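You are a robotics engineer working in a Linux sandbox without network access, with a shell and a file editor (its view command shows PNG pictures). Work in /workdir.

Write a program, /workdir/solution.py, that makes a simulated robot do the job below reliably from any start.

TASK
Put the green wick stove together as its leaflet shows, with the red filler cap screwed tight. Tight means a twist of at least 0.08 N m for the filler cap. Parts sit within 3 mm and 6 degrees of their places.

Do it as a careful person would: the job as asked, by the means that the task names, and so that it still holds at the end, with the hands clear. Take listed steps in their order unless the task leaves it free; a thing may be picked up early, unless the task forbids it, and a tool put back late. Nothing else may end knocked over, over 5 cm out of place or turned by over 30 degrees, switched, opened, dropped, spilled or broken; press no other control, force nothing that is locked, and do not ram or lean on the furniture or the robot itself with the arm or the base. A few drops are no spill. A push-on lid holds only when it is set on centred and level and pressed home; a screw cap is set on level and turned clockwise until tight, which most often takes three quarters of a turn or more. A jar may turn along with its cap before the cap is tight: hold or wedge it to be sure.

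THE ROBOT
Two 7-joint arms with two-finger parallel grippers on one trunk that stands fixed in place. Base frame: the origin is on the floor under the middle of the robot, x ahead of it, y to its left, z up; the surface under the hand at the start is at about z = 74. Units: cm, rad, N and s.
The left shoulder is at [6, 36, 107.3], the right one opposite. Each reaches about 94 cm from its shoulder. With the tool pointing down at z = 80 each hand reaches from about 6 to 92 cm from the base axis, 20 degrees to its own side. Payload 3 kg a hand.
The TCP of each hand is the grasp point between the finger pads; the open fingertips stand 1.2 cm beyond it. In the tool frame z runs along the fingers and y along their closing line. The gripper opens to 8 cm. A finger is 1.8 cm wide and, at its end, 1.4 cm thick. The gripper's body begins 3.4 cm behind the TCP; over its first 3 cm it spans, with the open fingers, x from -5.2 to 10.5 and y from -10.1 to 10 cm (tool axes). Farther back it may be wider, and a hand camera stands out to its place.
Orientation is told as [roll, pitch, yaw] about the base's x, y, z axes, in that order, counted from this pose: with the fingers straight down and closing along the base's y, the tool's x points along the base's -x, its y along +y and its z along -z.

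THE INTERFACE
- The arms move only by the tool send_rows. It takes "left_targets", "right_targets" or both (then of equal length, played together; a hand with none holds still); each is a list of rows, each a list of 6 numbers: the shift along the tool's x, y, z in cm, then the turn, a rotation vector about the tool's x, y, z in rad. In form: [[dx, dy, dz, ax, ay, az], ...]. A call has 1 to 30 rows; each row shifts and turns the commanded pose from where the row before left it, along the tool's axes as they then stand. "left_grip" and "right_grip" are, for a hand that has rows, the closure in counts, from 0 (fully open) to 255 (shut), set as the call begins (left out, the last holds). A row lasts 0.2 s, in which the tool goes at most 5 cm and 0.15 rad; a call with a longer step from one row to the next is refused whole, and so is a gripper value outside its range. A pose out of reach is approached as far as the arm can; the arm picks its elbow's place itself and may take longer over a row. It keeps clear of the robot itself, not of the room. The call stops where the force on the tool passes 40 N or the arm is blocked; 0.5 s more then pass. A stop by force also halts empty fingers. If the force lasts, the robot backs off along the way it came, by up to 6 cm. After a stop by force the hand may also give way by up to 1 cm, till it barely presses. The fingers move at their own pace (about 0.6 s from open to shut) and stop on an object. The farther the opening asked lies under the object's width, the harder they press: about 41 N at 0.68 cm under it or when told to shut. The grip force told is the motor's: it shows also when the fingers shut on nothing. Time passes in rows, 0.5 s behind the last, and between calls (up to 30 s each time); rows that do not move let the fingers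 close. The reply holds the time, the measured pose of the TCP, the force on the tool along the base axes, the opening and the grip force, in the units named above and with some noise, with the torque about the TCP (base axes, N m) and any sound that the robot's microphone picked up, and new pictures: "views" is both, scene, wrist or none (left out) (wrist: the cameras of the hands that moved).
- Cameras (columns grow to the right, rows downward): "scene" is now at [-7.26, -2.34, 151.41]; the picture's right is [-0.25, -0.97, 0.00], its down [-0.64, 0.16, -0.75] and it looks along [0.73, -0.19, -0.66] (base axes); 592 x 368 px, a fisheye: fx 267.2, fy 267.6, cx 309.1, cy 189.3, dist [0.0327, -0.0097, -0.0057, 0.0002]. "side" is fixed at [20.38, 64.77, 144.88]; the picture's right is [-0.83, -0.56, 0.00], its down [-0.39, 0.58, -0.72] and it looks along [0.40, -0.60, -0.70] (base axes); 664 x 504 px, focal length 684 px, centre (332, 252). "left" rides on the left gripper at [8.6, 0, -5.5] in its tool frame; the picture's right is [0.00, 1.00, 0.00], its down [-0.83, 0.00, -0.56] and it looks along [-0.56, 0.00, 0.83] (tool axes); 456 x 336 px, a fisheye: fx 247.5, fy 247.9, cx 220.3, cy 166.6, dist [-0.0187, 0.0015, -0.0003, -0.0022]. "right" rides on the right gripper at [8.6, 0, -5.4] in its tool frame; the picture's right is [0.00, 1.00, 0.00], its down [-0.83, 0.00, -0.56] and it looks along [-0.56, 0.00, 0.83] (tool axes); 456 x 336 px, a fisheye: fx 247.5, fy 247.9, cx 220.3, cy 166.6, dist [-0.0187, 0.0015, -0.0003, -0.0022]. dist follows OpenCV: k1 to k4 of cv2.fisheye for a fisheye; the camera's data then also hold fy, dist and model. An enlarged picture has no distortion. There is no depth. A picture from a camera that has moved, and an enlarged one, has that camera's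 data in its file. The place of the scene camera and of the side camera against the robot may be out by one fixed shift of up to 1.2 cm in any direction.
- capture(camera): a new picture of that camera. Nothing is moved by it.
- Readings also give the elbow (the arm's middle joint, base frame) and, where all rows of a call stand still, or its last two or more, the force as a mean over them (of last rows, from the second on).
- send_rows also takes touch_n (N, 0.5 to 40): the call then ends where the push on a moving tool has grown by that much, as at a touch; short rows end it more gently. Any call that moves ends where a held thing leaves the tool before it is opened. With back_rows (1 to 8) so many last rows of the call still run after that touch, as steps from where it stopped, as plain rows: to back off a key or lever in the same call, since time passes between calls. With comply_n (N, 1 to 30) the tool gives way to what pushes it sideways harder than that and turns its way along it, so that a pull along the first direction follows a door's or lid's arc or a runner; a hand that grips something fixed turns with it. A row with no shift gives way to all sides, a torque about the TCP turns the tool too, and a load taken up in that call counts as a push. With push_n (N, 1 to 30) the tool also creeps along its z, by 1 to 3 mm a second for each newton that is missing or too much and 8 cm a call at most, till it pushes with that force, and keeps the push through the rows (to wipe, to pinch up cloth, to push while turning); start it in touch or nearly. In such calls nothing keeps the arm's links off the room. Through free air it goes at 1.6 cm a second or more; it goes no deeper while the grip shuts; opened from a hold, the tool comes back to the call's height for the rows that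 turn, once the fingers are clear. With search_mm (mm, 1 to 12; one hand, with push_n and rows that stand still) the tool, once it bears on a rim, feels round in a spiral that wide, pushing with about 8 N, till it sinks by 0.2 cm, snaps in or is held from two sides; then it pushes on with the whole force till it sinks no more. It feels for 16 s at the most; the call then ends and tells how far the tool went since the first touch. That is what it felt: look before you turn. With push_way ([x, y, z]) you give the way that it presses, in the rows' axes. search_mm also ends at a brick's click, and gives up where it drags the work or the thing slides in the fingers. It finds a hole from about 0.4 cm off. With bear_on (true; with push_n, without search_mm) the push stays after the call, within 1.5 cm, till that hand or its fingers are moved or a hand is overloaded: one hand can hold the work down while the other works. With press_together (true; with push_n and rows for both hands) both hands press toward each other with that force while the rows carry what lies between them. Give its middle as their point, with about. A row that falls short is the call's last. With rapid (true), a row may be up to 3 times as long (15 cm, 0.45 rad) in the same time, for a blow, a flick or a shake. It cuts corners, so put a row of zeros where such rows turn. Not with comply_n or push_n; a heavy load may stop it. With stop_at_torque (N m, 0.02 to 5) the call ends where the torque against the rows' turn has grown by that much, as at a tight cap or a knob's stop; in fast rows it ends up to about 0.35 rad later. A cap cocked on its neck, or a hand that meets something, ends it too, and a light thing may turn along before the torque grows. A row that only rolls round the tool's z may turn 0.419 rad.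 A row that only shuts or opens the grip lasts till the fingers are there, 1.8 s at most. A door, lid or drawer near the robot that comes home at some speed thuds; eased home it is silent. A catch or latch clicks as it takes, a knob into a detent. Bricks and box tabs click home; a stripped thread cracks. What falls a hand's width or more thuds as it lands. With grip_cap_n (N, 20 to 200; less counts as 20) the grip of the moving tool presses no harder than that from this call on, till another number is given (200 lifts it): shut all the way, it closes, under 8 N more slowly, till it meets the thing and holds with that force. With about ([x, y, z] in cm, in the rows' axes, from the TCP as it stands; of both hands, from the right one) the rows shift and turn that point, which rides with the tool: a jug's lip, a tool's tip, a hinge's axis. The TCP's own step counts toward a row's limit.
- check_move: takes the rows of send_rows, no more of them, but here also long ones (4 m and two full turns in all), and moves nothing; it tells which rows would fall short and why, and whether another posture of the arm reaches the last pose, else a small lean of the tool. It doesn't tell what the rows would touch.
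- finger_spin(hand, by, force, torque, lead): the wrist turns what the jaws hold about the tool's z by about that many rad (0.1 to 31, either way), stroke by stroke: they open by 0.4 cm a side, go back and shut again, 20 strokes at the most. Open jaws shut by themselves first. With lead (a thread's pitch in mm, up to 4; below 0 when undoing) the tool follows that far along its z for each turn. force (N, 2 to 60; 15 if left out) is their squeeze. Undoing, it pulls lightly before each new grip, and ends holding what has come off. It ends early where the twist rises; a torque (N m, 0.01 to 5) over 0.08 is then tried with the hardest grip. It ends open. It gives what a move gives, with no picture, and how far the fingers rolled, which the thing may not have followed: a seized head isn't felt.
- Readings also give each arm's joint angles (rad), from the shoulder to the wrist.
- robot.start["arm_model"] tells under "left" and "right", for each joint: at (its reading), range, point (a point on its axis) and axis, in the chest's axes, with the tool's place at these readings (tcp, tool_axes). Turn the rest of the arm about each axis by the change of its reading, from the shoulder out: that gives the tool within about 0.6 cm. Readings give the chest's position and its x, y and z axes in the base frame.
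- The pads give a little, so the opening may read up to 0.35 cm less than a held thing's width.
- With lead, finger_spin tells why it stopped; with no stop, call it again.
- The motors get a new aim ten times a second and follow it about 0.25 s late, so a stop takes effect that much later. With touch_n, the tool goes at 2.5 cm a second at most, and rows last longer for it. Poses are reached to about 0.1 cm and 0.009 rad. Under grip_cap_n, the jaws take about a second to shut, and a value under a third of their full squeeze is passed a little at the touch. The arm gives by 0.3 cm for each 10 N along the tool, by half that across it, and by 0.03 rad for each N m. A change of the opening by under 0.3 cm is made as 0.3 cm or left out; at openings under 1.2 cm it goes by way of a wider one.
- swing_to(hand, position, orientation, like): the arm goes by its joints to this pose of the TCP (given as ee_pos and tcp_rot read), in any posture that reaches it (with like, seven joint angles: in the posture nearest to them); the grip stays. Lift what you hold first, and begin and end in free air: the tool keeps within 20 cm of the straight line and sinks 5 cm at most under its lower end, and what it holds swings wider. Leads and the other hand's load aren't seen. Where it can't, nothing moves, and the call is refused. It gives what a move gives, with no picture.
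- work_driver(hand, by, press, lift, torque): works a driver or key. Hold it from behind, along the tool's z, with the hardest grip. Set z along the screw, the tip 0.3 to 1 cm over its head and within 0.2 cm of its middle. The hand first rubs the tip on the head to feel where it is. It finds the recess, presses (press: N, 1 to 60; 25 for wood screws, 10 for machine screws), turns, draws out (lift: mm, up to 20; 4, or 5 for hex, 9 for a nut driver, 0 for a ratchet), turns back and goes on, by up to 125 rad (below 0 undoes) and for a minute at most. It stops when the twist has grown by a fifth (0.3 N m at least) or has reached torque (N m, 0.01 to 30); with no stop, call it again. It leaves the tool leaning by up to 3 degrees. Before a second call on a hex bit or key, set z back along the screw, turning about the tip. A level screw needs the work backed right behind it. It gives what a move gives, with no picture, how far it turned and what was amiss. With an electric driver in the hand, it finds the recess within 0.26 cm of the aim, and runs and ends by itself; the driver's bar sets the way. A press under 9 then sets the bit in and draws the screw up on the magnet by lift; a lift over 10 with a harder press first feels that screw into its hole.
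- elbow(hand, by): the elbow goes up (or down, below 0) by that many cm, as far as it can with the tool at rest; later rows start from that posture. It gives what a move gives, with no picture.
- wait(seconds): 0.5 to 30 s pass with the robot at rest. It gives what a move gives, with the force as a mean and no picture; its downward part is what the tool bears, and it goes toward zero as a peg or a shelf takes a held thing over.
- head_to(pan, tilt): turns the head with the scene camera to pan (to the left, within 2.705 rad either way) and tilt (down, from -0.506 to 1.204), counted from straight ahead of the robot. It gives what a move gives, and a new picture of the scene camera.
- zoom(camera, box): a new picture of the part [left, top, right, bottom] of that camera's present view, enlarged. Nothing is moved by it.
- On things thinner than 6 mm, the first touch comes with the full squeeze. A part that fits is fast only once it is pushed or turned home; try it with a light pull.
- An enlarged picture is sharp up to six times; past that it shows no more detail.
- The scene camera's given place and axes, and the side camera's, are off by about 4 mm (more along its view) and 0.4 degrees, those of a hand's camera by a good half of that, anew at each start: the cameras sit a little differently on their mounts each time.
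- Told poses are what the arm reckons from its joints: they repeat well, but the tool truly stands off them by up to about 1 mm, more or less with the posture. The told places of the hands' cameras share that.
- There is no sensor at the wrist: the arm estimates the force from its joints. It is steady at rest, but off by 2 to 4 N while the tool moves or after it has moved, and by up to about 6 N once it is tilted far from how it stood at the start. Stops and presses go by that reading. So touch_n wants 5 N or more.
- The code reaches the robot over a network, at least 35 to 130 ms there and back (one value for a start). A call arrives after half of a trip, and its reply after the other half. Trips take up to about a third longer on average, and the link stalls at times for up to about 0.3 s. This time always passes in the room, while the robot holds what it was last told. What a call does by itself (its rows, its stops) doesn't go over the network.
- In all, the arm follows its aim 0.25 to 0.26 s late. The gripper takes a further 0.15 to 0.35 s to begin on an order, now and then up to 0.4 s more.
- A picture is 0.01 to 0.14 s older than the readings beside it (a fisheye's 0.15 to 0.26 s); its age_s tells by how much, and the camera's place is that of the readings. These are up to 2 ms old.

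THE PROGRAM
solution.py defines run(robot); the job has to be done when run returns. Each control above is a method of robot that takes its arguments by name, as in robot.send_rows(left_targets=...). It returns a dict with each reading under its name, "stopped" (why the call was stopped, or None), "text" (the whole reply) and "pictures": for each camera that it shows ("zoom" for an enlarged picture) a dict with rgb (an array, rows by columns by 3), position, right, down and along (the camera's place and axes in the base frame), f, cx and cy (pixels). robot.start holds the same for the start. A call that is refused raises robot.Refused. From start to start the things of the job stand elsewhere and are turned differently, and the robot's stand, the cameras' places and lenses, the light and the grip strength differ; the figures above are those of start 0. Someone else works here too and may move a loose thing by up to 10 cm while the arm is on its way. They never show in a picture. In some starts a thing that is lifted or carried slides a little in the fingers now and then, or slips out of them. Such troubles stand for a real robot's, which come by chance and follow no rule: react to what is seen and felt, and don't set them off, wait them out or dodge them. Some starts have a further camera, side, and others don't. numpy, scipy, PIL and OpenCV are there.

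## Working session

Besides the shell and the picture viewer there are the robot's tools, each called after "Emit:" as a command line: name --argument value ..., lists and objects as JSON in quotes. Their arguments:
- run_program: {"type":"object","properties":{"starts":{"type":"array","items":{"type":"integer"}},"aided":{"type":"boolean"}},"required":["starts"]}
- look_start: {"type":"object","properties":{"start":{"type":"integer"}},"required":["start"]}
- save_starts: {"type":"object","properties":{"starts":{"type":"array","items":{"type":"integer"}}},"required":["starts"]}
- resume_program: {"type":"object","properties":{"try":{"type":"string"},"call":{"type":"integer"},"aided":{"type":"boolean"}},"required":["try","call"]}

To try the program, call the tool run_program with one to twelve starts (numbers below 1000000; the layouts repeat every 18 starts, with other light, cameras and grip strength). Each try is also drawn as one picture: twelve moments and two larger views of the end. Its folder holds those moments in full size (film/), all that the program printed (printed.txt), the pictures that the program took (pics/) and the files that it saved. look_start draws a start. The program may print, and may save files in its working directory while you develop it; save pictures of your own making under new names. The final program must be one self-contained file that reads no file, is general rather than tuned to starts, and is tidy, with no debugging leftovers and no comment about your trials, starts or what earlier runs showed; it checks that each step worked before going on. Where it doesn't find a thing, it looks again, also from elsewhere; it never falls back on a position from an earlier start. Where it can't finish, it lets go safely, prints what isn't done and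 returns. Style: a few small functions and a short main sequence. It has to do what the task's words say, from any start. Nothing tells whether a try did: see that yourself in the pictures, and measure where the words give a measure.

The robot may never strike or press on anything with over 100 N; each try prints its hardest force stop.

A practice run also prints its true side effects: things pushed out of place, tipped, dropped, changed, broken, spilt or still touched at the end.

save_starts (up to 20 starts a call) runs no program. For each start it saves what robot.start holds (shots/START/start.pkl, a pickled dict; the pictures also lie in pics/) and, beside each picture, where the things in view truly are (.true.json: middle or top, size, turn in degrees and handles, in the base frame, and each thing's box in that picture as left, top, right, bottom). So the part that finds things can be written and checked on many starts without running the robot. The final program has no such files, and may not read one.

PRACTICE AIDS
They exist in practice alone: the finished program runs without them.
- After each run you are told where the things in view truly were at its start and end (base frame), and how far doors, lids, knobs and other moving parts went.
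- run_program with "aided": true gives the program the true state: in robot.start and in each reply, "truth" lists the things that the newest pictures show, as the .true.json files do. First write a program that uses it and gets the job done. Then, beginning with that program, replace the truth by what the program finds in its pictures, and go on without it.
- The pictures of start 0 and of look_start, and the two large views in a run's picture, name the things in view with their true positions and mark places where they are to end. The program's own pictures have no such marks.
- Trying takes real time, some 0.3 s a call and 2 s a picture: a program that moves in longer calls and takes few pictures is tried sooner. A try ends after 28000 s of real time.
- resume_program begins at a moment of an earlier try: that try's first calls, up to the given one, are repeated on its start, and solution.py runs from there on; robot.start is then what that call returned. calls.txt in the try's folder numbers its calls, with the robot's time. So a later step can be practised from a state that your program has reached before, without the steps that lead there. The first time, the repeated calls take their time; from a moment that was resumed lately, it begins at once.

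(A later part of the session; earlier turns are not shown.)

```bash
cd /workdir && ls && wc -l src/*.py && cat mk.sh && cat src/a_geometry.py
```

```text
__pycache__
dev.py
geo.py
mk.sh
mont.py
off.py
ov.py
pics
runs
shots
solution.py
src
start0
t1.py
t2.py
t3.py
t4.py
t5.py
t6.py
tl.py
vw.py
  285 src/a_geometry.py
  194 src/b_vision.py
  136 src/c_robot.py
  180 src/d_bench.py
  153 src/e_find.py
  247 src/f_work.py
   81 src/z_dev.py
 1276 total
#!/bin/bash
cd /workdir
if [ "$1" = final ]; then cat src/[a-f]_*.py > solution.py; else cat src/[a-z]_*.py > solution.py; fi
python -c "import time;t=time.time();import solution;print('ok',round(time.time()-t,1),{k:len(p.grips) for k,p in solution.PARTS.items()})"
"""Assembles the wick stove in the order of its leaflet.

Every part is known by its shape. Its pose is found by fitting that shape to
the edges in enlarged pictures: on the table, in the hand and on the stove.
Poses are 4 x 4 frames, lengths are in cm, and a part's origin is the middle
of its foot, with z toward its top.
"""
import functools

import cv2
import numpy as np
from numpy.linalg import inv, norm
from scipy.spatial import cKDTree
from scipy.spatial.transform import Rotation

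TABLE = 74.0
BOARD_TOP = TABLE + 0.9
UP = np.array([0.0, 0.0, 1.0])
DOWN = np.diag([-1.0, 1.0, -1.0, 1.0])
THIRDS = np.radians([0, 120, 240])
DICE = np.random.default_rng(0)


class Trouble(Exception):
    """A step did not go as planned."""


# ---------------------------------------------------------------- frames

def frame(at=(0, 0, 0), turn=(0, 0, 0)):
    """The frame (or frames) at a place, turned by a rotation vector."""
    at, turn = np.broadcast_arrays(np.asarray(at, float), np.asarray(turn, float))
    pose = np.zeros(at.shape[:-1] + (4, 4))
    pose[..., :3, :3] = Rotation.from_rotvec(np.array(turn).reshape(-1, 3)).as_matrix().reshape(at.shape + (3,))
    pose[..., :3, 3] = at
    pose[..., 3, 3] = 1
    return pose


def spin(angle):
    return frame(turn=np.multiply.outer(angle, UP))


def pitch(angle):
    return frame(turn=np.multiply.outer(angle, [0, 1, 0]))


def lift(height):
    return frame(np.multiply.outer(height, UP))


def apply(pose, points):
    return points @ pose[..., :3, :3].swapaxes(-1, -2) + pose[..., None, :3, 3]


def nudge(pose, change, pivot):
    """Shifts a pose and turns it about one of its own points, along the base axes."""
    middle = pose[..., :3, :3] @ pivot + pose[..., :3, 3]
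    return frame(middle + change[..., :3], change[..., 3:6]) @ frame(-middle) @ pose


def turn_of(pose):
    return Rotation.from_matrix(pose[..., :3, :3]).as_rotvec()


def tilt_of(pose):
    return np.arccos(np.clip(pose[..., 2, 2], -1, 1))


def place_of(pose):
    return pose[..., :3, 3]


def respin(pose, like, turns):
    """Of the poses that look the same, the one that is turned most like another."""
    options = pose @ spin(turns)
    return options[np.einsum("nij,ij->n", options[:, :3, :3], like[:3, :3]).argmax()]


def unit(vectors):
    return vectors / (norm(vectors, axis=-1, keepdims=True) + 1e-9)


def around(angles, radius=1.0):
    return radius * np.stack([np.cos(angles), np.sin(angles), 0 * angles], -1)


def spaced(start, end, step):
    """Evenly spaced points between two, ends included."""
    return np.linspace(start, end, int(np.ceil(norm(np.subtract(end, start)) / step)) + 1)


# ---------------------------------------------------------------- shapes

class Shape:
    """A body as the wires that show as edges, the solids that hide them, and a cloud of its surface."""

    def __init__(self, colour, step=0.25):
        self.colour, self.step = colour, step
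        self.wires = np.zeros((0, 7))
        self.cloud = np.zeros((0, 3))
        self.cones, self.blocks = [], []

    def middle(self):
        return UP * self.cloud[:, 2].max() / 2

    def radius(self):
        return norm(self.cloud - self.middle, axis=1).max()

    def wire(self, points, tangents, thickness=0.0):
        """An edge; one with a thickness shows as its two flanks."""
        tangents = np.broadcast_to(unit(tangents), points.shape)
        for side in {thickness, -thickness}:
            self.wires = np.r_[self.wires, np.c_[points, tangents, np.full(len(points), side)]]
        return self

    def circle(self, radius, z, thickness=0.0, at=(0, 0, 0)):
        angles = np.linspace(0, 2 * np.pi, int(np.clip(6.3 * radius / self.step, 16, 90)), endpoint=False)
        return self.wire(around(angles, radius) + at + z * UP, around(angles + np.pi / 2), thickness)

    def flanks(self, radius, low, high, at=(0, 0, 0)):
        return self.wire(spaced(low * UP, high * UP, self.step) + at, UP, radius)

    def turned(self, *profile, at=(0, 0, 0)):
        """A surface of revolution through points (radius, z)."""
        for start, end in zip(profile, profile[1:]):
            self.cones.append((*at[:2], *start, *end))
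            for radius, z in spaced(start, end, 2 * self.step):
                angles = np.linspace(0, 2 * np.pi, int(3.2 * radius / self.step) + 1, endpoint=False)
                self.cloud = np.r_[self.cloud, around(angles, radius) + at + z * UP]
        return self

    def block(self, low, high, pose=np.eye(4)):
        self.blocks.append((inv(pose), np.array(low, float), np.array(high, float)))
        sides = [spaced(a, b, 2 * self.step) for a, b in zip(low, high)]
        grid = np.stack(np.meshgrid(*sides), -1).reshape(-1, 3)
        outer = (grid == low) | (grid == high)
        self.cloud = np.r_[self.cloud, apply(pose, grid[outer.any(1)])]
        on_edge = outer.sum(1) == 2
        return self.wire(apply(pose, grid[on_edge]), ~outer[on_edge] @ pose[:3, :3].T)

    def outline(self, eye, stride=1):
        """Points and directions of the edges as seen from an eye in the shape's own frame."""
        points, tangents, thickness = np.split(self.wires[::stride], [3, 6], axis=1)
        sight = eye - points
        sight = sight - (sight * tangents).sum(-1, keepdims=True) * tangents
        sine = np.clip(thickness / (norm(sight, axis=-1, keepdims=True) + 1e-9), -0.99, 0.99)
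        sight = unit(sight)
        return points + thickness * (np.sqrt(1 - sine ** 2) * np.cross(tangents, sight) + sine * sight), tangents

    def hides(self, points, eye):
        """Which points lie behind the shape for an eye, all in the shape's own frame."""
        ray = unit(eye - points) + 1e-6
        start = points + 0.12 * ray
        hidden = np.zeros(start.shape[:-1], bool)
        slope = ray[..., 0] / ray[..., 2], ray[..., 1] / ray[..., 2]
        for x, y, r0, z0, r1, z1 in self.cones:
            u, v = (start[..., i] - c + (z0 - start[..., 2]) * slope[i] for i, c in enumerate((x, y)))
            du, dv, dr = (z1 - z0) * slope[0], (z1 - z0) * slope[1], r1 - r0
            a, b = du * du + dv * dv - dr * dr + 1e-12, u * du + v * dv - (r0 - 0.01) * dr
            square = b * b - a * (u * u + v * v - (r0 - 0.01) ** 2)
            for sign in (1, -1):
                along = (sign * np.sqrt(np.abs(square)) - b) / a
                ahead = (z0 + along * (z1 - z0) - start[..., 2]) * ray[..., 2] > 0
                hidden |= (square > 0) & (along > 0) & (along < 1) & ahead
        for into, low, high in self.blocks:
            origin, way = apply(into, start), ray @ into[:3, :3].T
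            a, b = (low + 0.01 - origin) / way, (high - 0.01 - origin) / way
            enter, leave = np.maximum(np.minimum(a, b).max(-1), 0), np.maximum(a, b).min(-1)
            hidden |= (enter < leave) & (leave < norm(eye - start, axis=-1))
        return hidden

    def gaps(self, poses, cloud):
        """The distance from each of the shape's blocks to the nearest point of a cloud, for each pose."""
        gaps = []
        for into, low, high in self.blocks:
            local = apply((frame(-(low + high) / 2) @ into @ inv(poses)).astype(np.float32), cloud.astype(np.float32))
            outside = np.maximum(np.abs(local) - ((high - low) / 2).astype(np.float32), 0)
            gaps.append(np.sqrt(np.einsum("...i,...i", outside, outside).min(-1, initial=400)))
        return np.stack(gaps, -1)


SOCKETS = around(THIRDS, 8.0)
NECK = np.array([-7.4, 0, 0])


def base_shape():
    shape = Shape("green", 0.3).turned((9.45, 0), (9.45, 4.3), (8.9, 5), (2, 5), (2, 6.9), (3.4, 6.9), (3.4, 7.2),
                                       (1.1, 7.2), (1.1, 8.4), (0.8, 8.8), (0, 8.8))
    shape.circle(8.49, 4.25, 1.0).circle(3.4, 7.2).circle(0.8, 8.8)
    for at in SOCKETS:
        shape.turned((1.05, 5), (1.05, 7.2), (0.8, 7.2), (0.62, 7), at=at)
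        shape.circle(1.05, 7.2, at=at).circle(0.62, 7, at=at).flanks(1.05, 5.6, 7, at=at)
    return shape.turned((0.95, 5), (0.95, 6.2), (0, 6.2), at=NECK).circle(0.73, 6.27, at=NECK)


def support_shape():
    shape = Shape("dark").turned((5.2, 0), (5.2, 0.6), (7.4, 0.6), (7.4, 0))
    for z in (0, 0.6):
        shape.circle(5.2, z).circle(7.43, z)
    for at, angle in zip(SOCKETS, THIRDS):
        shape.turned((0.45, 0), (0.45, 0.6), (1.2, 0.6), (1.2, 0), at=at)
        shape.circle(1.2, 0, at=at).circle(1.2, 0.6, at=at).circle(0.45, 0.6, at=at)
        shape.block((3.5, -0.3, 0.6), (7.2, 0.3, 2.4), spin(angle + np.pi))
    return shape


def tube_shape(colour, radius, height, low_rim, top_rim):
    shape = Shape(colour).turned((radius, 0), (radius, height - 0.05)).flanks(radius, 0.4, height - 0.4)
    return shape.circle(radius, low_rim, low_rim).circle(radius, height - top_rim, top_rim)


@functools.lru_cache(maxsize=None)
def hand_shape(opening):
    """The gripper at an opening, in the tool frame; the first four blocks are its fingers."""
    shape = Shape("dark", 50)
    for side in (np.eye(4), spin(np.pi)):
        shape.block((-0.9, opening / 2, -0.9), (0.9, opening / 2 + 1.5, 1.2), side)
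        shape.block((-1.05, opening / 2, -3.4), (1.05, opening / 2 + 2.7, -0.9), side)
    shape.block((-2.2, -10.2, -4.6), (2.2, 10.2, -3.4)).block((-3.2, -10.2, -10.5), (3.2, 10.2, -4.6))
    shape.block((6, -2.2, -10.5), (10.7, 2.2, -3.4)).block((-5.2, -4, -11), (-3, 4, -5.5))
    return shape.block((-7, -7, -26), (7, 7, -10.5))


BASE = base_shape()
CAP = (Shape("red", 0.12).turned((1.44, 0), (1.44, 1.7), (0, 1.7))
       .circle(1.45, 0.03).circle(1.43, 1.68).flanks(1.45, 0.1, 1.6))
RING = (Shape("brass").turned((5.4, 0), (5.4, 1.1), (5.2, 1.1), (5.2, 0.4), (2.48, 0.4), (2.48, 1.0), (2.3, 1.3), (2.1, 0.4), (1.57, 0.4),
                              (1.57, 2.16), (1.39, 2.4), (1.16, 2.4), (1.16, 0))
        .circle(5.3, 1.0, 0.2).circle(2.48, 1.0).circle(1.57, 2.18).circle(1.16, 2.4))
INNER = (Shape("holes").turned((1.9, 0), (1.9, 8.26), (0, 8.5)).flanks(1.9, 0.4, 7.8)
         .circle(1.9, 0.1, 0.1).circle(1.9, 8.1, 0.1).circle(1.95, 8.26))
OUTER = tube_shape("holes", 2.75, 9.2, 0.12, 0.12)
SHIELD = tube_shape("blue", 4.8, 10.4, 0.08, 0.16)
LEG = (Shape("steel", 0.2).turned((0.6, 0), (0.6, 14), (0.35, 14), (0.35, 14.7), (0.11, 15.2))
       .flanks(0.6, 0.2, 13.8).circle(0.6, 0).circle(0.6, 14).circle(0.11, 15.2).flanks(0.35, 14.1, 14.7))
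SUPPORT = support_shape()
BOARD = Shape("wood", 0.75).block((-12.25, -43, -0.9), (12.25, 43, 0)).block((-10.4, -40.4, 0), (-5.9, -23, 2.8))
LEAFLET = Shape("paper", 0.75).block((0, -21, 0), (0.1, 21, 28.2), frame((-9.65, 0, 0), (0, 0.35, 0)))


# ---------------------------------------------------------------- parts

ROUND = np.radians(np.arange(0, 360, 15))
LEANS = (0, 12, -12, 24, -24, 35, -35, 45, -45)


def holds(at, leans=LEANS, backs=(0, 0.3, 0.6), turns=(0,)):
    """Tool poses on a part: leaning about the closing line, and drawn back a little from the grasp point."""
    return [frame(at) @ spin(turn) @ pitch(np.radians(lean)) @ DOWN @ lift(-back)
            for turn in turns for lean in leans for back in backs]


class Part:
    """How a kind of part is gripped and where it belongs, in the frame of the stove's base."""

    def __init__(self, shape, width, grips, seats, stages, steepest=36, turns=ROUND):
        self.shape, self.width, self.turns = shape, width, turns
        self.seats = frame(np.reshape(seats, (-1, 3)))
        self.stages = stages
        self.steepest = np.radians(steepest)
        self.approach, self.release = min(width + 2.4, 8.0), width + 1.0
        grips = np.array(grips)
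        self.grips = grips[hand_shape(self.approach).gaps(grips, shape.cloud).min(-1) > 0.15]
        self.bounds = Shape(None, 50).block(shape.cloud.min(0), shape.cloud.max(0))


def tube_holds(height):
    return holds((height - 1.3) * UP) + holds(height / 2 * UP, (75, -75, 90, -90, 135, -135), (0, 0.6))


PARTS = {
    "filler cap": Part(CAP, 2.8, holds(1.5 * UP) + holds(0.85 * UP, (90, -90, 135, -135)), NECK + 5 * UP, (2.6,), 1),
    "burner ring": Part(RING, 3.1, holds(2.7 * UP, LEANS[:5]), 7.2 * UP, (3.0,)),
    "inner chimney": Part(INNER, 4.0, tube_holds(8.5), 7.6 * UP, (3.4,)),
    "outer chimney": Part(OUTER, 5.8, tube_holds(9.2), 7.6 * UP, (10.2, 2.0)),
    "heat shield": Part(SHIELD, 0.3, holds((0, 4.8, 10.5), turns=(0, np.pi)), 7.6 * UP, (11.0, 2.0)),
    "pan support": Part(SUPPORT, 0.6, holds((-4.8, 0, 2.15), LEANS[:5], turns=(0, np.pi)), 19 * UP, (2.6,), turns=THIRDS),
}
LEGS = ("first leg", "second leg", "third leg")
PARTS.update(dict.fromkeys(LEGS, Part(LEG, 1.2, holds(12.8 * UP, backs=(0, 1.3)), SOCKETS + 5 * UP, (3.8,), 46)))
RACK_HOLES = np.array([[-8.15, y, 0] for y in (-25.9, -31.7, -37.5)])
ORDER = ("filler cap", "burner ring", "inner chimney", "outer chimney", "heat shield", *LEGS, "pan support")
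```

```bash
cd /workdir && cat src/b_vision.py src/c_robot.py
```

```text
# ---------------------------------------------------------------- vision

def ramp(values, low, high):
    return np.clip((values - low) / (high - low), 0, 1)


def blur(image, width):
    return cv2.GaussianBlur(image, (0, 0), width)


class View:
    """An enlarged picture with the pose of its camera."""

    def __init__(self, picture, pose, target, tint=(0, 0)):
        self.pose, self.f, self.tint = pose, picture["f"], tint
        self.centre = np.array([picture["cx"], picture["cy"]])
        self.image = blur(picture["rgb"].astype(np.float32), 0.8) + 12
        self.size = np.array(self.image.shape[1::-1])
        self.detail = self.scale(target)
        self.screens = []
        self.maps = {}

    @property
    def eye(self):
        return self.pose[:3, 3]

    def project(self, points):
        local = (points - self.eye) @ self.pose[:3, :3]
        return self.f * local[..., :2] / np.maximum(local[..., 2:], 0.1) + self.centre

    def scale(self, point):
        """Pixels to a cm at a point."""
        return self.f / max((point - self.eye) @ self.pose[:3, 2], 1.0)

    def covers(self, pixels):
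        return ((pixels > 2) & (pixels < self.size - 3)).all(-1)

    def read(self, image, pixels):
        column, row = np.moveaxis(np.clip(np.rint(pixels), 0, self.size - 1).astype(int), -1, 0)
        return image[row, column]

    def tones(self):
        """Red and blue against green, and brightness against the picture's own, as logarithms."""
        red, green, blue = np.moveaxis(np.log(blur(self.image, np.clip(0.05 * self.detail, 0.5, 2))), -1, 0)
        return red - green - self.tint[0], blue - green - self.tint[1], green - np.median(green)

    def colour(self, name):
        """How much each pixel looks like a material."""
        warm, cool, light = self.tones()
        plain = ramp(np.abs(warm - 0.03) + np.abs(cool + 0.04), 0.3, 0.14)
        if name == "holes":
            dot = 0.08 * self.detail
            smooth = np.log(blur(self.image[..., 1], dot))
            xx, xy, yy = (cv2.Sobel(smooth, -1, 2 - k, k, scale=dot ** 2) for k in range(3))
            dots = ramp(np.sqrt(np.abs(xx * yy - xy * xy)), 0.015, 0.06)
            return ramp(blur(dots, 4 * dot), 0.1, 0.5) * ramp(cool, -0.6, -0.4)
        return {"red": ramp(warm, 0.5, 0.7), "green": ramp(-warm, 0.15, 0.3) * ramp(-cool, 0.08, 0.2),
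                "brass": ramp(-cool, 0.55, 0.75), "blue": ramp(cool, 0.15, 0.35), "steel": plain,
                "dark": plain * ramp(-light, 0.3, 0.55), "paper": plain * ramp(light, -0.1, 0.15),
                "wood": ramp(warm, 0.03, 0.13) * ramp(-cool, 0.12, 0.24)}[name]

    def grain(self, width):
        """The direction of the edges near each pixel, as a vector at twice their normal's angle."""
        across, down = (cv2.Sobel(self.image, -1, *way, scale=0.125) / self.image for way in ((1, 0), (0, 1)))
        field = np.dstack([(across ** 2 - down ** 2).sum(-1), 2 * (across * down).sum(-1)])
        field /= (across ** 2 + down ** 2).sum(-1, keepdims=True) + 0.025 ** 2
        return blur(field, width) * (1 + 0.6 * width)

    def nearest_edge(self, pixels, normals, reach):
        """How far along each normal the nearest clear edge lies, in pixels, and how clear it is."""
        offsets = np.arange(-np.ceil(reach) - 2, np.ceil(reach) + 2.1, 0.5)
        probes = (pixels[:, None] + offsets[:, None] * normals[:, None]).astype(np.float32)
        aside = (normals[:, None, ::-1] * [0.75, -0.75]).astype(np.float32)
        one, two = (cv2.remap(self.image, probes + shift, None, cv2.INTER_LINEAR, borderMode=cv2.BORDER_REPLICATE)
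                    for shift in (aside, -aside))
        step = norm((one + two)[:, 2:] - (one + two)[:, :-2], axis=-1) / 2
        contrast = np.maximum(step - norm(one - two, axis=-1)[:, 1:-1], 0) / one[:, 1:-1].mean(-1)
        clear = np.tanh(contrast[:, 1:-1] / 0.04)
        before, here, after, offsets = step[:, :-2], step[:, 1:-1], step[:, 2:], offsets[2:-2]
        merit = (here > before) * (here >= after) * clear * np.exp(-(offsets / reach) ** 2)
        peak = np.arange(len(pixels)), merit.argmax(1)
        vertex = (before - after)[peak] / ((before - 2 * here + after)[peak] - 1e-9) / 4
        return offsets[peak[1]] + np.clip(vertex, -0.5, 0.5), clear[peak] * (merit[peak] > 0)

    def map(self, make, *args):
        if (make, args) not in self.maps:
            self.maps[make, args] = make(self, *args)
        return self.maps[make, args]


def edges(shape, pose, view, stride=1, screens=()):
    """The shape's edges in a view: points in its own frame, pixels, normals, and which of them show."""
    eye = apply(inv(pose), view.eye[None])
    points, tangents = shape.outline(eye, stride)
    world = apply(pose, points)
    pixels = view.project(world)
    along = unit(view.project(apply(pose, points + 0.01 * tangents)) - pixels)
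    shown = ~shape.hides(points, eye)
    for other, place in screens:
        shown &= ~other.hides(apply(inv(place), world), apply(inv(place), view.eye[None]))
    return points, pixels, along[..., ::-1] * [1, -1], shown


def filled(shape, poses, views):
    """How much of the shape's area has its colour, for each pose."""
    cloud = apply(poses, shape.cloud[DICE.permutation(len(shape.cloud))[:40]])
    total = count = 0
    for view in views:
        pixels = view.project(cloud)
        inside = view.covers(pixels)
        total += (view.read(view.map(View.colour, shape.colour), pixels) * inside).sum(-1)
        count += inside.sum(-1)
    return total / np.maximum(count, 30)


def likeness(shape, poses, views, slack):
    """How well edges and colour agree with each pose, to within a slack in cm."""
    total = count = 0
    stride = len(shape.wires) // 150 + 1
    for view in views:
        _, pixels, normals, shown = edges(shape, poses, view, stride)
        grain = view.read(view.map(View.grain, max(round(slack * view.detail), 1)), pixels)
        x, y = normals[..., 0], normals[..., 1]
        inside = shown & view.covers(pixels)
        total += (np.tanh(grain[..., 0] * (x * x - y * y) + grain[..., 1] * 2 * x * y) * inside).sum(-1)
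        count += inside.sum(-1)
    return total / np.maximum(count, 0.7 * shown.sum(-1) + 1)


def refine(shape, views, place, doubt, reaches=(0.25, 0.18, 0.12, 0.08, 0.06, 0.05)):
    """Fits the unknowns of place(unknowns, view) to the edges; gives them and the share of edges that agree."""
    doubt = np.array(doubt, float)
    unknowns = np.zeros(len(doubt))
    for reach in reaches:
        slopes, misses, clearness, widths = [], [], [], []
        for view in views:
            poses = place(unknowns + 1e-4 * np.eye(len(doubt) + 1, len(doubt), -1), view)
            points, pixels, normals, shown = edges(shape, poses[0], view, 1, view.screens)
            shown &= view.covers(pixels)
            if shown.any():
                width = max(reach * view.scale(apply(poses[0], points[shown]).mean(0)), 1.5)
                miss, clear = view.nearest_edge(pixels[shown], normals[shown], width)
                moved = view.project(apply(poses[1:], points[shown])) - pixels[shown]
                slopes.append((moved * normals[shown]).sum(-1).T / 1e-4)
                misses.append(miss), clearness.append(clear), widths.append(np.full(len(miss), width))
        if sum(map(len, misses)) < 20:
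            return unknowns, 0.0
        slope, miss, clear, width = map(np.concatenate, (slopes, misses, clearness, widths))
        change = np.zeros(len(doubt))
        for tight in (1.0, 0.5, 0.35):
            weight = 0.3 * clear / (1 + ((miss - slope @ change) / (tight * width)) ** 2)
            change = np.linalg.solve(slope.T * weight @ slope + np.diag(doubt ** -2),
                                     slope.T @ (weight * miss) - unknowns / doubt ** 2)
        unknowns += change
    return unknowns, float(np.mean(clear * np.exp(-((miss - slope @ change) / (0.7 * width)) ** 2)))


def settle(shape, views, pose, doubt):
    """The pose near a given one that fits the edges best, and how well it does."""
    change, agreed = refine(shape, views, lambda unknowns, view: nudge(pose, unknowns, shape.middle), doubt)
    return nudge(pose, change, shape.middle), agreed


def distinct(shape, poses, scores, count):
    """The best poses that are not near copies of one another."""
    marks = apply(poses, shape.middle + np.outer([-4, 4], UP)).reshape(-1, 6)
    scores, chosen = scores.copy(), []
    while len(chosen) < count and scores.max() > -np.inf:
        chosen.append(scores.argmax())
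        scores[norm(marks - marks[chosen[-1]], axis=1) < 2.0] = -np.inf
    return poses[chosen]


def in_batches(function, items, size):
    return np.concatenate([function(items[k:k + size]) for k in range(0, len(items), size)])


def search(shape, views, poses, doubt, count=4):
    """Improves the likeliest of many guesses; gives (merit, pose) for the best few, best first."""
    def merit(poses, slack):
        return likeness(shape, poses, views, slack) + 0.5 * filled(shape, poses, views)

    poses = poses[np.argsort(-in_batches(lambda batch: filled(shape, batch, views), poses, 2000))[:2500]]
    poses = distinct(shape, poses, in_batches(lambda batch: merit(batch, 0.4), poses, 300), 3 * count)
    for slack in (0.4, 0.3, 0.2, 0.15, 0.1):
        changes = DICE.normal(size=(len(poses), 60, 6)) * np.minimum(doubt, [1, 1, 1, 0.2, 0.2, 0.2]) * slack * 1.3
        changes[:, 0] = 0
        brood = nudge(poses[:, None], changes, shape.middle)
        scores = merit(brood, slack)
        poses = distinct(shape, brood[np.arange(len(poses)), scores.argmax(1)], scores.max(1), max(len(poses) - 2, count))
    fits = [settle(shape, views, pose, doubt) for pose in poses]
    return sorted(((agreed + 0.3 * filled(shape, pose, views), pose) for pose, agreed in fits), key=lambda fit: -fit[0])


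# ---------------------------------------------------------------- the robot

def camera_pose(picture):
    pose = frame(picture["position"])
    pose[:3, :3] = Rotation.from_matrix(np.array([picture[axis] for axis in ("right", "down", "along")]).T).as_matrix()
    return pose


class Link:
    """The robot, with its newest readings."""

    def __init__(self, robot):
        self.robot, self.readings = robot, dict(robot.start)

    def call(self, control, **arguments):
        try:
            reply = getattr(self.robot, control)(**arguments)
        except self.robot.Refused as refusal:
            raise Trouble(f"{control} was refused: {refusal}") from refusal
        self.readings.update(reply)
        return reply


class Camera:
    """A fisheye camera, with what has been learnt of its mount and its colour cast."""

    def __init__(self, link, name):
        self.link, self.name = link, name
        self.lens = link.robot.start["pictures"][name]
        self.error, self.tint = np.eye(4), np.zeros(2)

    def enlarge(self, pose, points, margin):
        """A view of some points and a margin in cm about them, the camera being at a pose."""
        lens, local = self.lens, apply(inv(pose @ self.error), points)
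        angle = np.arctan2(norm(local[:, :2], axis=1), local[:, 2])
        bent = angle * np.polyval([*lens["dist"][::-1], 1], np.minimum(angle, 1.2) ** 2)
        pixels = lens["f"] * bent[:, None] * unit(local[:, :2]) + [lens["cx"], lens["cy"]]
        border = lens["f"] * margin / norm(local, axis=1, keepdims=True)
        size = lens["rgb"].shape[1::-1]
        low, high = np.clip((pixels - border).min(0), 0, size), np.clip((pixels + border).max(0), 0, size)
        if (high - low).min() < 12:
            raise Trouble("the place to look at is out of view")
        picture = self.link.call("zoom", camera=self.name, box=[*low.tolist(), *high.tolist()])["pictures"]["zoom"]
        return View(picture, camera_pose(picture) @ self.error, points.mean(0), self.tint)


class Arm:
    """One arm: what it can reach, and its moves."""

    def __init__(self, link, side):
        self.link, self.side = link, side
        self.sign = 1 if side == "left" else -1
        self.shoulder = np.array([6.0, 36.0 * self.sign, 107.3])
        self.rest = frame((36, 50 * self.sign, 112)) @ DOWN
        self.camera = Camera(link, side)
        self.mount = inv(self.pose) @ camera_pose(self.camera.lens)
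        self.holding, self.held = None, None

    def reading(self, name):
        return self.link.readings[f"{self.side}_{name}"]

    @property
    def pose(self):
        return frame(self.reading("ee_pos"), Rotation.from_euler("xyz", self.reading("tcp_rot")).as_rotvec()) @ DOWN

    @property
    def hand(self):
        return hand_shape(round(max(self.reading("opening"), 0.0), 1))

    def wrist(self, poses):
        """Where the middle of the wrist stands for tool poses."""
        axis = poses[..., :3, 2]
        flange = place_of(poses) - 20.7 * axis
        outward = flange - self.shoulder
        return flange - 8.8 * unit(outward - (outward * axis).sum(-1, keepdims=True) * axis)

    def angles(self, poses):
        """The tool's lean, the wrist's turn from the middle of its range, and the heading that goes with that."""
        lean = unit(np.cross(poses[..., :3, 2], UP)) * tilt_of(poses @ DOWN)[..., None]
        level = frame(turn=-lean) @ poses @ DOWN
        outward = place_of(poses) - self.shoulder
        middle = np.arctan2(outward[..., 1], outward[..., 0]) - self.sign * np.pi / 4
        wound = (np.arctan2(level[..., 1, 0], level[..., 0, 0]) - middle + np.pi) % (2 * np.pi) - np.pi
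        return lean, wound, middle + wound

    def strain(self, poses, rise=0.0):
        """What tool poses cost the arm if it must also rise from them; infinite where it can't take them."""
        lean, wound, _ = self.angles(poses)
        lean = norm(lean, axis=-1)
        stretch = np.array([norm(self.wrist(lift(up) @ poses) - self.shoulder, axis=-1) for up in (0.0, rise)])
        cost = 1.5 * lean + 0.04 * wound ** 2 + 0.12 * np.maximum(stretch.max(0) - 66, 0)
        fits = (lean < 0.86) & (np.abs(wound) < 2.6) & (stretch.max(0) < 71) & (stretch.min(0) > 22)
        return np.where(fits, cost, np.inf)

    def path(self, start, end, step=4.0, turn=0.13):
        """Tool poses along the straight way between two, turning within the wrist's range."""
        lean, _, heading = self.angles(np.array([start, end]))
        swing = norm(lean[1] - lean[0]) + abs(heading[1] - heading[0])
        count = int(max(norm(place_of(end) - place_of(start)) / step, swing / turn)) + 2
        place, lean, heading = (np.linspace(*ends, count) for ends in ((place_of(start), place_of(end)), lean, heading))
        return frame(place, lean) @ spin(heading) @ DOWN

    def rows(self, poses):
        steps = inv(poses[:-1]) @ poses[1:]
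        return np.c_[place_of(steps), turn_of(steps)].tolist()

    def can_pass(self, poses):
        """Whether the robot reckons that the tool can go through these poses."""
        legs = [self.path(start, end, 200, 1.2)[1:] for start, end in zip([self.pose, *poses], poses)]
        reply = self.link.call("check_move", **{f"{self.side}_targets": self.rows(np.concatenate([[self.pose], *legs]))})
        return "fall short" not in reply["text"]

    def drive(self, target, step=4.0, **options):
        """Moves toward a pose; gives why the arm stopped early, if it did."""
        rows = self.rows(self.path(self.pose, target, step))
        for first in range(0, len(rows), 30):
            stopped = self.link.call("send_rows", **{f"{self.side}_targets": rows[first:first + 30]}, **options)["stopped"]
            if stopped:
                return stopped
        return None

    def move(self, target, step=4.0):
        stopped = self.drive(target, step)
        miss = inv(target) @ self.pose
        if stopped or norm(place_of(miss)) > 0.8 or norm(turn_of(miss)) > 0.06:
            raise Trouble(f"the {self.side} hand did not get there: {stopped or 'out of reach'}")

    def feel(self, target, step=0.25):
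        """Creeps toward a pose; tells whether it touched something on the way."""
        return bool(self.drive(target, step, touch_n=6))

    def grip(self, opening):
        counts = int(np.clip(round(255 * (1 - opening / 8)), 0, 255))
        self.link.call("send_rows", **{f"{self.side}_targets": [[0] * 6], f"{self.side}_grip": counts})
```

```bash
cd /workdir && cat src/d_bench.py src/e_find.py
```

```text
# ---------------------------------------------------------------- the bench

FIXTURES = {"board": BOARD, "leaflet": LEAFLET, "base": BASE}
LOOSE = (1, 1, 1, 0.3, 0.3, 0.3)
SNUG = (0.3, 0.3, 0.3, 0.05, 0.05, 0.05)
LEVEL = (1, 1, 0.03, 0.002, 0.002, 0.3)
SURE = 0.6


def shape_of(name):
    return FIXTURES[name] if name in FIXTURES else PARTS[name].shape


@functools.lru_cache(maxsize=None)
def rests(shape):
    """The ways in which a shape may rest, about its middle and with its lowest point at height 0."""
    if shape is BASE or shape is LEAFLET:
        return spin(np.radians(np.arange(-180, 180, 10) if shape is BASE else np.arange(-40, 41, 5)))
    tips = {CAP: (28, 90), INNER: (14, 90), OUTER: (14, 90), SHIELD: (90,), LEG: (90,)}.get(shape, ())
    ways = [spin(np.radians(np.arange(0, 120, 10)))] if shape is SUPPORT else [[np.eye(4)]]
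    ways += [spin(ROUND if tip == 90 else ROUND[::3]) @ pitch(np.radians(tip)) for tip in tips]
    ways = np.concatenate(ways) @ frame(-shape.middle)
    return lift(-apply(ways, shape.cloud)[..., 2].min(-1)) @ ways


def grid(middle, spans, step):
    sides = [spaced(centre - span, centre + span, step) for centre, span in zip(middle, spans)]
    return np.stack(np.meshgrid(*sides), -1).reshape(-1, 3)


class Bench:
    """The robot's arms and cameras, and where it believes things to be."""

    def __init__(self, robot):
        self.link = Link(robot)
        self.arms = [Arm(self.link, side) for side in ("left", "right")]
        self.head = Camera(self.link, "scene")
        self.poses = {}
        self.mounted = []
        self.tight = False

    def middle(self, name):
        return apply(self.poses[name], shape_of(name).middle[None])[0]

    def bodies(self, but=()):
        """Shapes and poses of the things that stand about."""
        held = [arm.holding for arm in self.arms]
        return [(shape_of(name), pose) for name, pose in self.poses.items() if name not in (*but, *held)]

    def cloud(self, near, within, but=()):
        cloud = np.concatenate([np.zeros((0, 3))] + [apply(pose, shape.cloud) for shape, pose in self.bodies(but)])
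        return cloud[(norm((cloud - near)[:, :2], axis=1) < within) & (cloud[:, 2] > BOARD_TOP - 0.1)]

    def ground(self, points):
        """The height of the board or the table under points."""
        if "board" not in self.poses:
            return np.full(points.shape[:-1], BOARD_TOP)
        on_board = (np.abs(apply(inv(self.poses["board"]), points)[..., :2]) < BOARD.cloud.max(0)[:2]).all(-1)
        return np.where(on_board, BOARD_TOP, TABLE)

    def guesses(self, name, middle, spans, step):
        """Resting poses of a thing all over a patch, where no other thing is known to be."""
        shape, places = shape_of(name), grid(middle, (*spans, 0), step)
        places[:, 2] = TABLE if shape is LEAFLET else self.ground(places)
        for other, pose in self.bodies(but=(name, "board")):
            taken = cKDTree(apply(pose, other.cloud)[:, :2])
            places = places[taken.query(places[:, :2])[0] > min(shape.cloud[:, 0].max() - 0.8, 3) + 0.5]
        return (frame(places)[:, None] @ rests(shape)).reshape(-1, 4, 4)

    def shift_base(self, pose):
        for name in self.mounted:
            self.poses[name] = pose @ inv(self.poses["base"]) @ self.poses[name]
        self.poses["base"] = pose

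    # ---- moving about

    def crowding(self, arm, poses, opening, cloud):
        """What tool poses cost for coming near things; infinite where the hand would touch one."""
        hand = hand_shape(opening)
        corners = apply(poses, hand.cloud)
        gaps = hand.gaps(poses, cloud)
        wrist = arm.wrist(poses)
        fingers = gaps[:, :4].min(-1)
        body = np.minimum(gaps[:, 4:].min(-1), norm(cloud - wrist[:, None], axis=-1).min(-1, initial=20) - 8)
        clear = (fingers > 0.1) & (body > 0.4) & ((corners[..., 2] - self.ground(corners)).min(-1) > 0.15)
        cost = 0.15 / np.clip(fingers, 0.1, 2) + 1.2 / np.clip(body, 0.1, 4)
        return np.where(clear & (wrist[:, 2] > BOARD_TOP + 8), cost, np.inf)

    def cost(self, arm, poses, opening, rise, but=()):
        """What it costs to have the tool at each of many poses."""
        flat = poses.reshape(-1, 4, 4)
        cost = arm.strain(flat, rise)
        fit = np.isfinite(cost)
        if fit.any():
            cloud = self.cloud(place_of(flat[fit]).mean(0), 30, but)
            cloud = cloud[cloud[:, 2] > place_of(flat[fit])[:, 2].min() - 7]
            cost[fit] += in_batches(lambda batch: self.crowding(arm, batch, opening, cloud), flat[fit], 50)
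        return cost.reshape(poses.shape[:-2])

    def travel(self, arm, target):
        """Takes the tool up, across and down to a pose, no higher than it must go to pass over things."""
        other = self.arms[arm is self.arms[0]]
        if target is not arm.rest and norm(place_of(other.pose) - place_of(other.rest)) > 2:
            self.travel(other, other.rest)
        start, cloud = arm.pose, self.cloud(place_of(target), 200)
        for height in np.arange(min(start[2, 3], target[2, 3]), 125, 1.5):
            ends = [lift(max(height - pose[2, 3], 0)) @ pose for pose in (start, target)]
            way = arm.path(*ends, 3, 0.25)
            near = cloud[cloud[:, 2] > height - 22]
            near = near[cKDTree(place_of(way)[:, :2]).query(near[:, :2])[0] < 25]
            gap = min(arm.hand.gaps(way, near).min(), apply(way, arm.hand.cloud)[..., 2].min() - BOARD_TOP)
            if arm.holding:
                bounds, load = PARTS[arm.holding].bounds, way @ arm.held
                gap = min(gap, bounds.gaps(load, near).min() - 1, apply(load, bounds.cloud)[..., 2].min() - BOARD_TOP - 1)
            if gap > 2.5:
                break
        for pose in (*ends, target):
            if np.abs(inv(pose) @ arm.pose - np.eye(4)).max() > 0.03:
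                arm.move(pose, 3.0 if arm.holding else 4.0)

    def nearest_arm(self, point):
        return self.arms[int(point[1] < self.poses["base"][1, 3])]

    # ---- looking

    def look(self, arm, name, pose=None, margin=1.5):
        """A hand camera's view of a thing, with what may hide it."""
        self.link.call("wait", seconds=0.5)
        points = apply(self.poses[name] if pose is None else pose, shape_of(name).cloud)
        view = arm.camera.enlarge(arm.pose @ arm.mount, points, margin)
        view.screens = [(arm.hand, arm.pose)] + self.screens(name, view.eye, points.mean(0))
        if arm.holding not in (None, name):
            view.screens.append((shape_of(arm.holding), arm.pose @ arm.held))
        return view

    def screens(self, name, eye, point):
        """The other things that stand near the line of sight to a thing."""
        sight = spaced(eye, point, 2.0)
        return [(shape, pose) for shape, pose in self.bodies(but=(name,))
                if norm(sight - apply(pose, shape.middle[None]), axis=1).min() < shape.radius + shape_of(name).radius]

    def hidden(self, name, points, eyes):
        """The share of some points that other things hide from each eye."""
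        hidden = np.zeros((len(eyes), len(points)), bool)
        for shape, pose in self.screens(name, eyes.mean(0), points.mean(0)):
            hidden |= shape.hides(apply(inv(pose), points), apply(inv(pose), eyes)[:, None])
        return hidden.mean(1)

    def visit(self, arm, name, earlier=(), distance=9.0):
        """Takes a hand camera to where it sees a thing well, away from where earlier views were taken."""
        shape, middle = shape_of(name), self.middle(name)
        points = apply(self.poses[name], shape.cloud[::len(shape.cloud) // 25])
        aside = unit(np.cross(middle - arm.shoulder, UP))
        away = max(points[:, 2].max() - middle[2], shape.radius) + distance
        poses = np.concatenate([frame(middle, lean * aside) @ spin(ROUND) @ DOWN @ lift(-away - further)
                                for lean in (0, 0.25, 0.5) for further in (0, 6)])
        eyes = place_of(poses @ arm.mount)
        cost = self.cost(arm, poses, 8.0, 0.0) + 4 * self.hidden(name, points, eyes)
        cost += 0.04 * norm(eyes - middle, axis=1) + 0.1 * np.abs(arm.angles(poses)[2] - arm.angles(arm.pose)[2])
        for view in earlier:
            cost += 0.2 * np.maximum(13 - norm((eyes - view.eye)[:, :2], axis=1), 0)
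        if not np.isfinite(cost.min()):
            raise Trouble(f"no hand gets a view of the {name}")
        self.travel(arm, poses[cost.argmin()])

    def views_of(self, arm, name, distances=(9.0, 9.0), margin=2.0):
        views = []
        for distance in distances:
            self.visit(arm, name, views, distance)
            views.append(self.look(arm, name, margin=margin))
        return views

    def head_views(self, points, margin, pan=0.0):
        """Views of the head camera about some points, with the arms out of the way."""
        for arm in self.arms:
            self.travel(arm, arm.rest)
        pose = camera_pose(self.link.call("head_to", pan=pan, tilt=0.9)["pictures"]["scene"])
        return [self.head.enlarge(pose, point[None], margin) for point in points]


# ---------------------------------------------------------------- finding things

def calibrate(bench, camera, views, doubt):
    """Learns a camera's mount and colour cast from views of the base; gives the base's pose."""
    def place(unknowns, view):
        seen = view.pose @ inv(frame(unknowns[:, 6:9], unknowns[:, 9:])) @ inv(view.pose)
        return seen @ nudge(base, unknowns[:, :6], BASE.middle)

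    base = bench.poses["base"]
    for reaches in ((1.0, 0.7, 0.5, 0.3, 0.2, 0.12, 0.08), (0.2, 0.12, 0.08, 0.06, 0.05)):
        unknowns, agreed = refine(BASE, views, place, doubt, reaches)
        base = nudge(base, unknowns[:6], BASE.middle)
    if agreed < 0.45:
        raise Trouble(f"the {camera.name} camera's views of the base don't agree")
    camera.error = camera.error @ frame(unknowns[6:9], unknowns[9:])
    wood = apply(base, around(np.radians(np.r_[35:145, 215:325]), 11.5))
    tones = [[view.read(tone, view.project(wood)) for tone in view.tones()[:2]] for view in views]
    tones = np.concatenate(tones, axis=1)
    camera.tint = camera.tint + np.median(tones[:, tones[0] > np.median(tones[0])], axis=1) - [0.22, -0.33]
    return base


def find_base(bench):
    """Finds the base with the head camera, then fixes its pose and all three cameras' mounts from close by."""
    for pan in (0.0, 0.5, -0.5):
        middle = around(np.array(pan), 58.0) + BOARD_TOP * UP
        wide = bench.head_views([middle], 55, pan)
        pose = search(BASE, wide, bench.guesses("base", middle, (36, 40), 2.0), LEVEL)[0][1]
        close = bench.head_views([place_of(pose) + BASE.middle], 15, pan)
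        merit, pose = search(BASE, close, bench.guesses("base", place_of(pose), (3, 3), 0.6), LEVEL)[0]
        if merit > 0.5:
            break
    else:
        raise Trouble("the base is nowhere to be seen")
    bench.poses["base"] = pose
    for arm in bench.arms[::-1]:
        views = bench.views_of(arm, "base", (9.0, 15.0, 9.0), 3.0)
        bench.poses["base"] = search(BASE, views, frame(grid((0, 0, 0), (3, 3, 0), 0.5)) @ bench.poses["base"], LEVEL)[0][1]
        bench.poses["base"] = calibrate(bench, arm.camera, views, (*LEVEL, 0.15, 0.15, 0.3, 0.005, 0.005, 0.005))
    seen = bench.poses["base"] @ inv(pose)
    bench.head.error = inv(close[0].pose) @ frame(place_of(bench.poses["base"]) - place_of(pose)) @ close[0].pose
    close[0].pose = close[0].pose @ bench.head.error
    calibrate(bench, bench.head, close, (1e-4,) * 6 + (0.8, 0.8, 0.8, 0.005, 0.005, 0.005))


def spot(bench, name, views, guesses, doubt=(1, 1, 0.3, 0.1, 0.1, 0.3), least=0.5):
    """Notes where a thing is if one of the guesses leads to it; tells whether one did."""
    if len(guesses):
        for view in views:
            view.screens = bench.screens(name, view.eye, place_of(guesses).mean(0))
        merit, pose = search(shape_of(name), views, guesses, doubt)[0]
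        if merit > least:
            bench.poses[name] = pose
            return True
    return False


def survey(bench):
    """Notes where the board, the leaflet and the loose parts are, as the head camera shows them."""
    middle = place_of(bench.poses["base"])
    tiles = bench.head_views([middle + (2, y, 2) for y in (-44, -15, 14, 38)], 23)
    if "board" not in bench.poses:
        spot(bench, "board", tiles, frame(grid((0, 0, 0), (10, 10, 0), 1.0)) @ bench.poses["base"], LEVEL, 0.0)
    beyond = middle + (30, 12, 0)
    spot(bench, "leaflet", bench.head_views([beyond + 12 * UP], 42), bench.guesses("leaflet", beyond, (14, 24), 1.5), LEVEL)
    loose = [name for name in ("heat shield", *LEGS, "outer chimney", "inner chimney", "burner ring", "pan support", "filler cap")
             if name not in bench.mounted]
    for name in loose:
        bench.poses.pop(name, None)
    for name in loose:
        if name in LEGS:
            hole = apply(bench.poses["board"], RACK_HOLES)[LEGS.index(name)]
            if spot(bench, name, tiles, frame(grid(hole, (0.6, 0.6, 0), 0.3)), (0.3, 0.3, 0.1, 0.01, 0.01, 0.01)):
                continue
        spot(bench, name, tiles, bench.guesses(name, middle + (0, -5, 0), (24, 54), 1.0))


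def sweep(bench, name):
    """Looks for a part from above with the hand cameras, along the whole board and beside it."""
    for y, x in [(y, x) for y in (-45, -20, 15, 38) for x in (-12, 12)]:
        point = place_of(bench.poses["base"]) + (x, y, 0)
        arm = bench.nearest_arm(point)
        poses = frame(grid(point + 30 * UP, (12, 12, 0), 6))[:, None] @ spin(ROUND[::2]) @ DOWN
        aim = (poses @ arm.mount @ lift(42.0))[..., :2, 3]
        cost = bench.cost(arm, poses, 8.0, 0.0) + 0.2 * norm(aim - point[:2], axis=-1)
        if np.isfinite(cost.min()):
            bench.travel(arm, poses.reshape(-1, 4, 4)[cost.argmin()])
            bench.link.call("wait", seconds=0.5)
            view = arm.camera.enlarge(arm.pose @ arm.mount, point[None], 19)
            if spot(bench, name, [view], bench.guesses(name, point, (16, 16), 0.8), least=0.75):
                yield


def right_way_up(name, pose, views):
    """The outer chimney's ends differ only in the first row of holes, which is whole at its top."""
    if PARTS[name].shape is not OUTER or tilt_of(pose) < 0.8:
        return pose
    flipped = pose @ lift(9.2) @ pitch(np.pi)
    if tilt_of(flipped) < 0.8:
        return flipped

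    def holes(pose):
        total = 0
        for view in views:
            eye = apply(inv(pose), view.eye[None])[0]
            band = around(np.arctan2(eye[1], eye[0]) + np.linspace(-0.7, 0.7, 60), 2.75) + lift(np.array([8.68, 8.74, 8.8]))[:, None, :3, 3]
            total += np.log(view.read(view.image, view.project(apply(pose, band)))[..., 1]).std(-1).mean()
        return total
    return max(pose, flipped, key=holes)


def inspect(bench, name):
    """Fits a part in two close views about where it is believed to be; gives the views if it is there."""
    shape, believed = shape_of(name), bench.poses[name]
    views = bench.views_of(bench.nearest_arm(bench.middle(name)), name)
    guesses = frame(grid((0, 0, 0), (1.2, 1.2, 0.4), 0.4)) @ believed
    merit, pose = search(shape, views, guesses, SNUG if shape is LEG else LOOSE, 2)[0]
    if believed[2, 3] < BOARD_TOP + 4 + shape.radius * np.sin(tilt_of(believed)) and (merit < 0.9 or tilt_of(pose) > 0.1):
        guesses = bench.guesses(name, bench.middle(name), (1.5, 1.5), 0.5)
        if len(guesses) and shape is not LEG:
            merit, pose = max((merit, pose), search(shape, views, guesses, LOOSE)[0], key=lambda fit: fit[0])
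    if merit < SURE:
        return None
    bench.poses[name] = right_way_up(name, pose, views)
    return views


def whereabouts(bench, name):
    """Tries one idea after another of where a part is: as noted, near there, and anywhere on the table."""
    if name in bench.poses:
        yield
        for distance in (16.0, 22.0):
            arm, middle = bench.nearest_arm(bench.middle(name)), bench.middle(name)
            bench.visit(arm, name, distance=distance)
            if spot(bench, name, [bench.look(arm, name, margin=distance - 2)], bench.guesses(name, middle, (distance - 2,) * 2, 0.7)):
                yield
        survey(bench)
        if name in bench.poses:
            yield
    bench.poses.pop(name, None)
    yield from sweep(bench, name)


def locate(bench, name):
    """Finds a part exactly; gives the views that show it."""
    for _ in whereabouts(bench, name):
        views = inspect(bench, name)
        if views:
            return views
    bench.poses.pop(name, None)
    raise Trouble(f"the {name} is nowhere to be seen")
```

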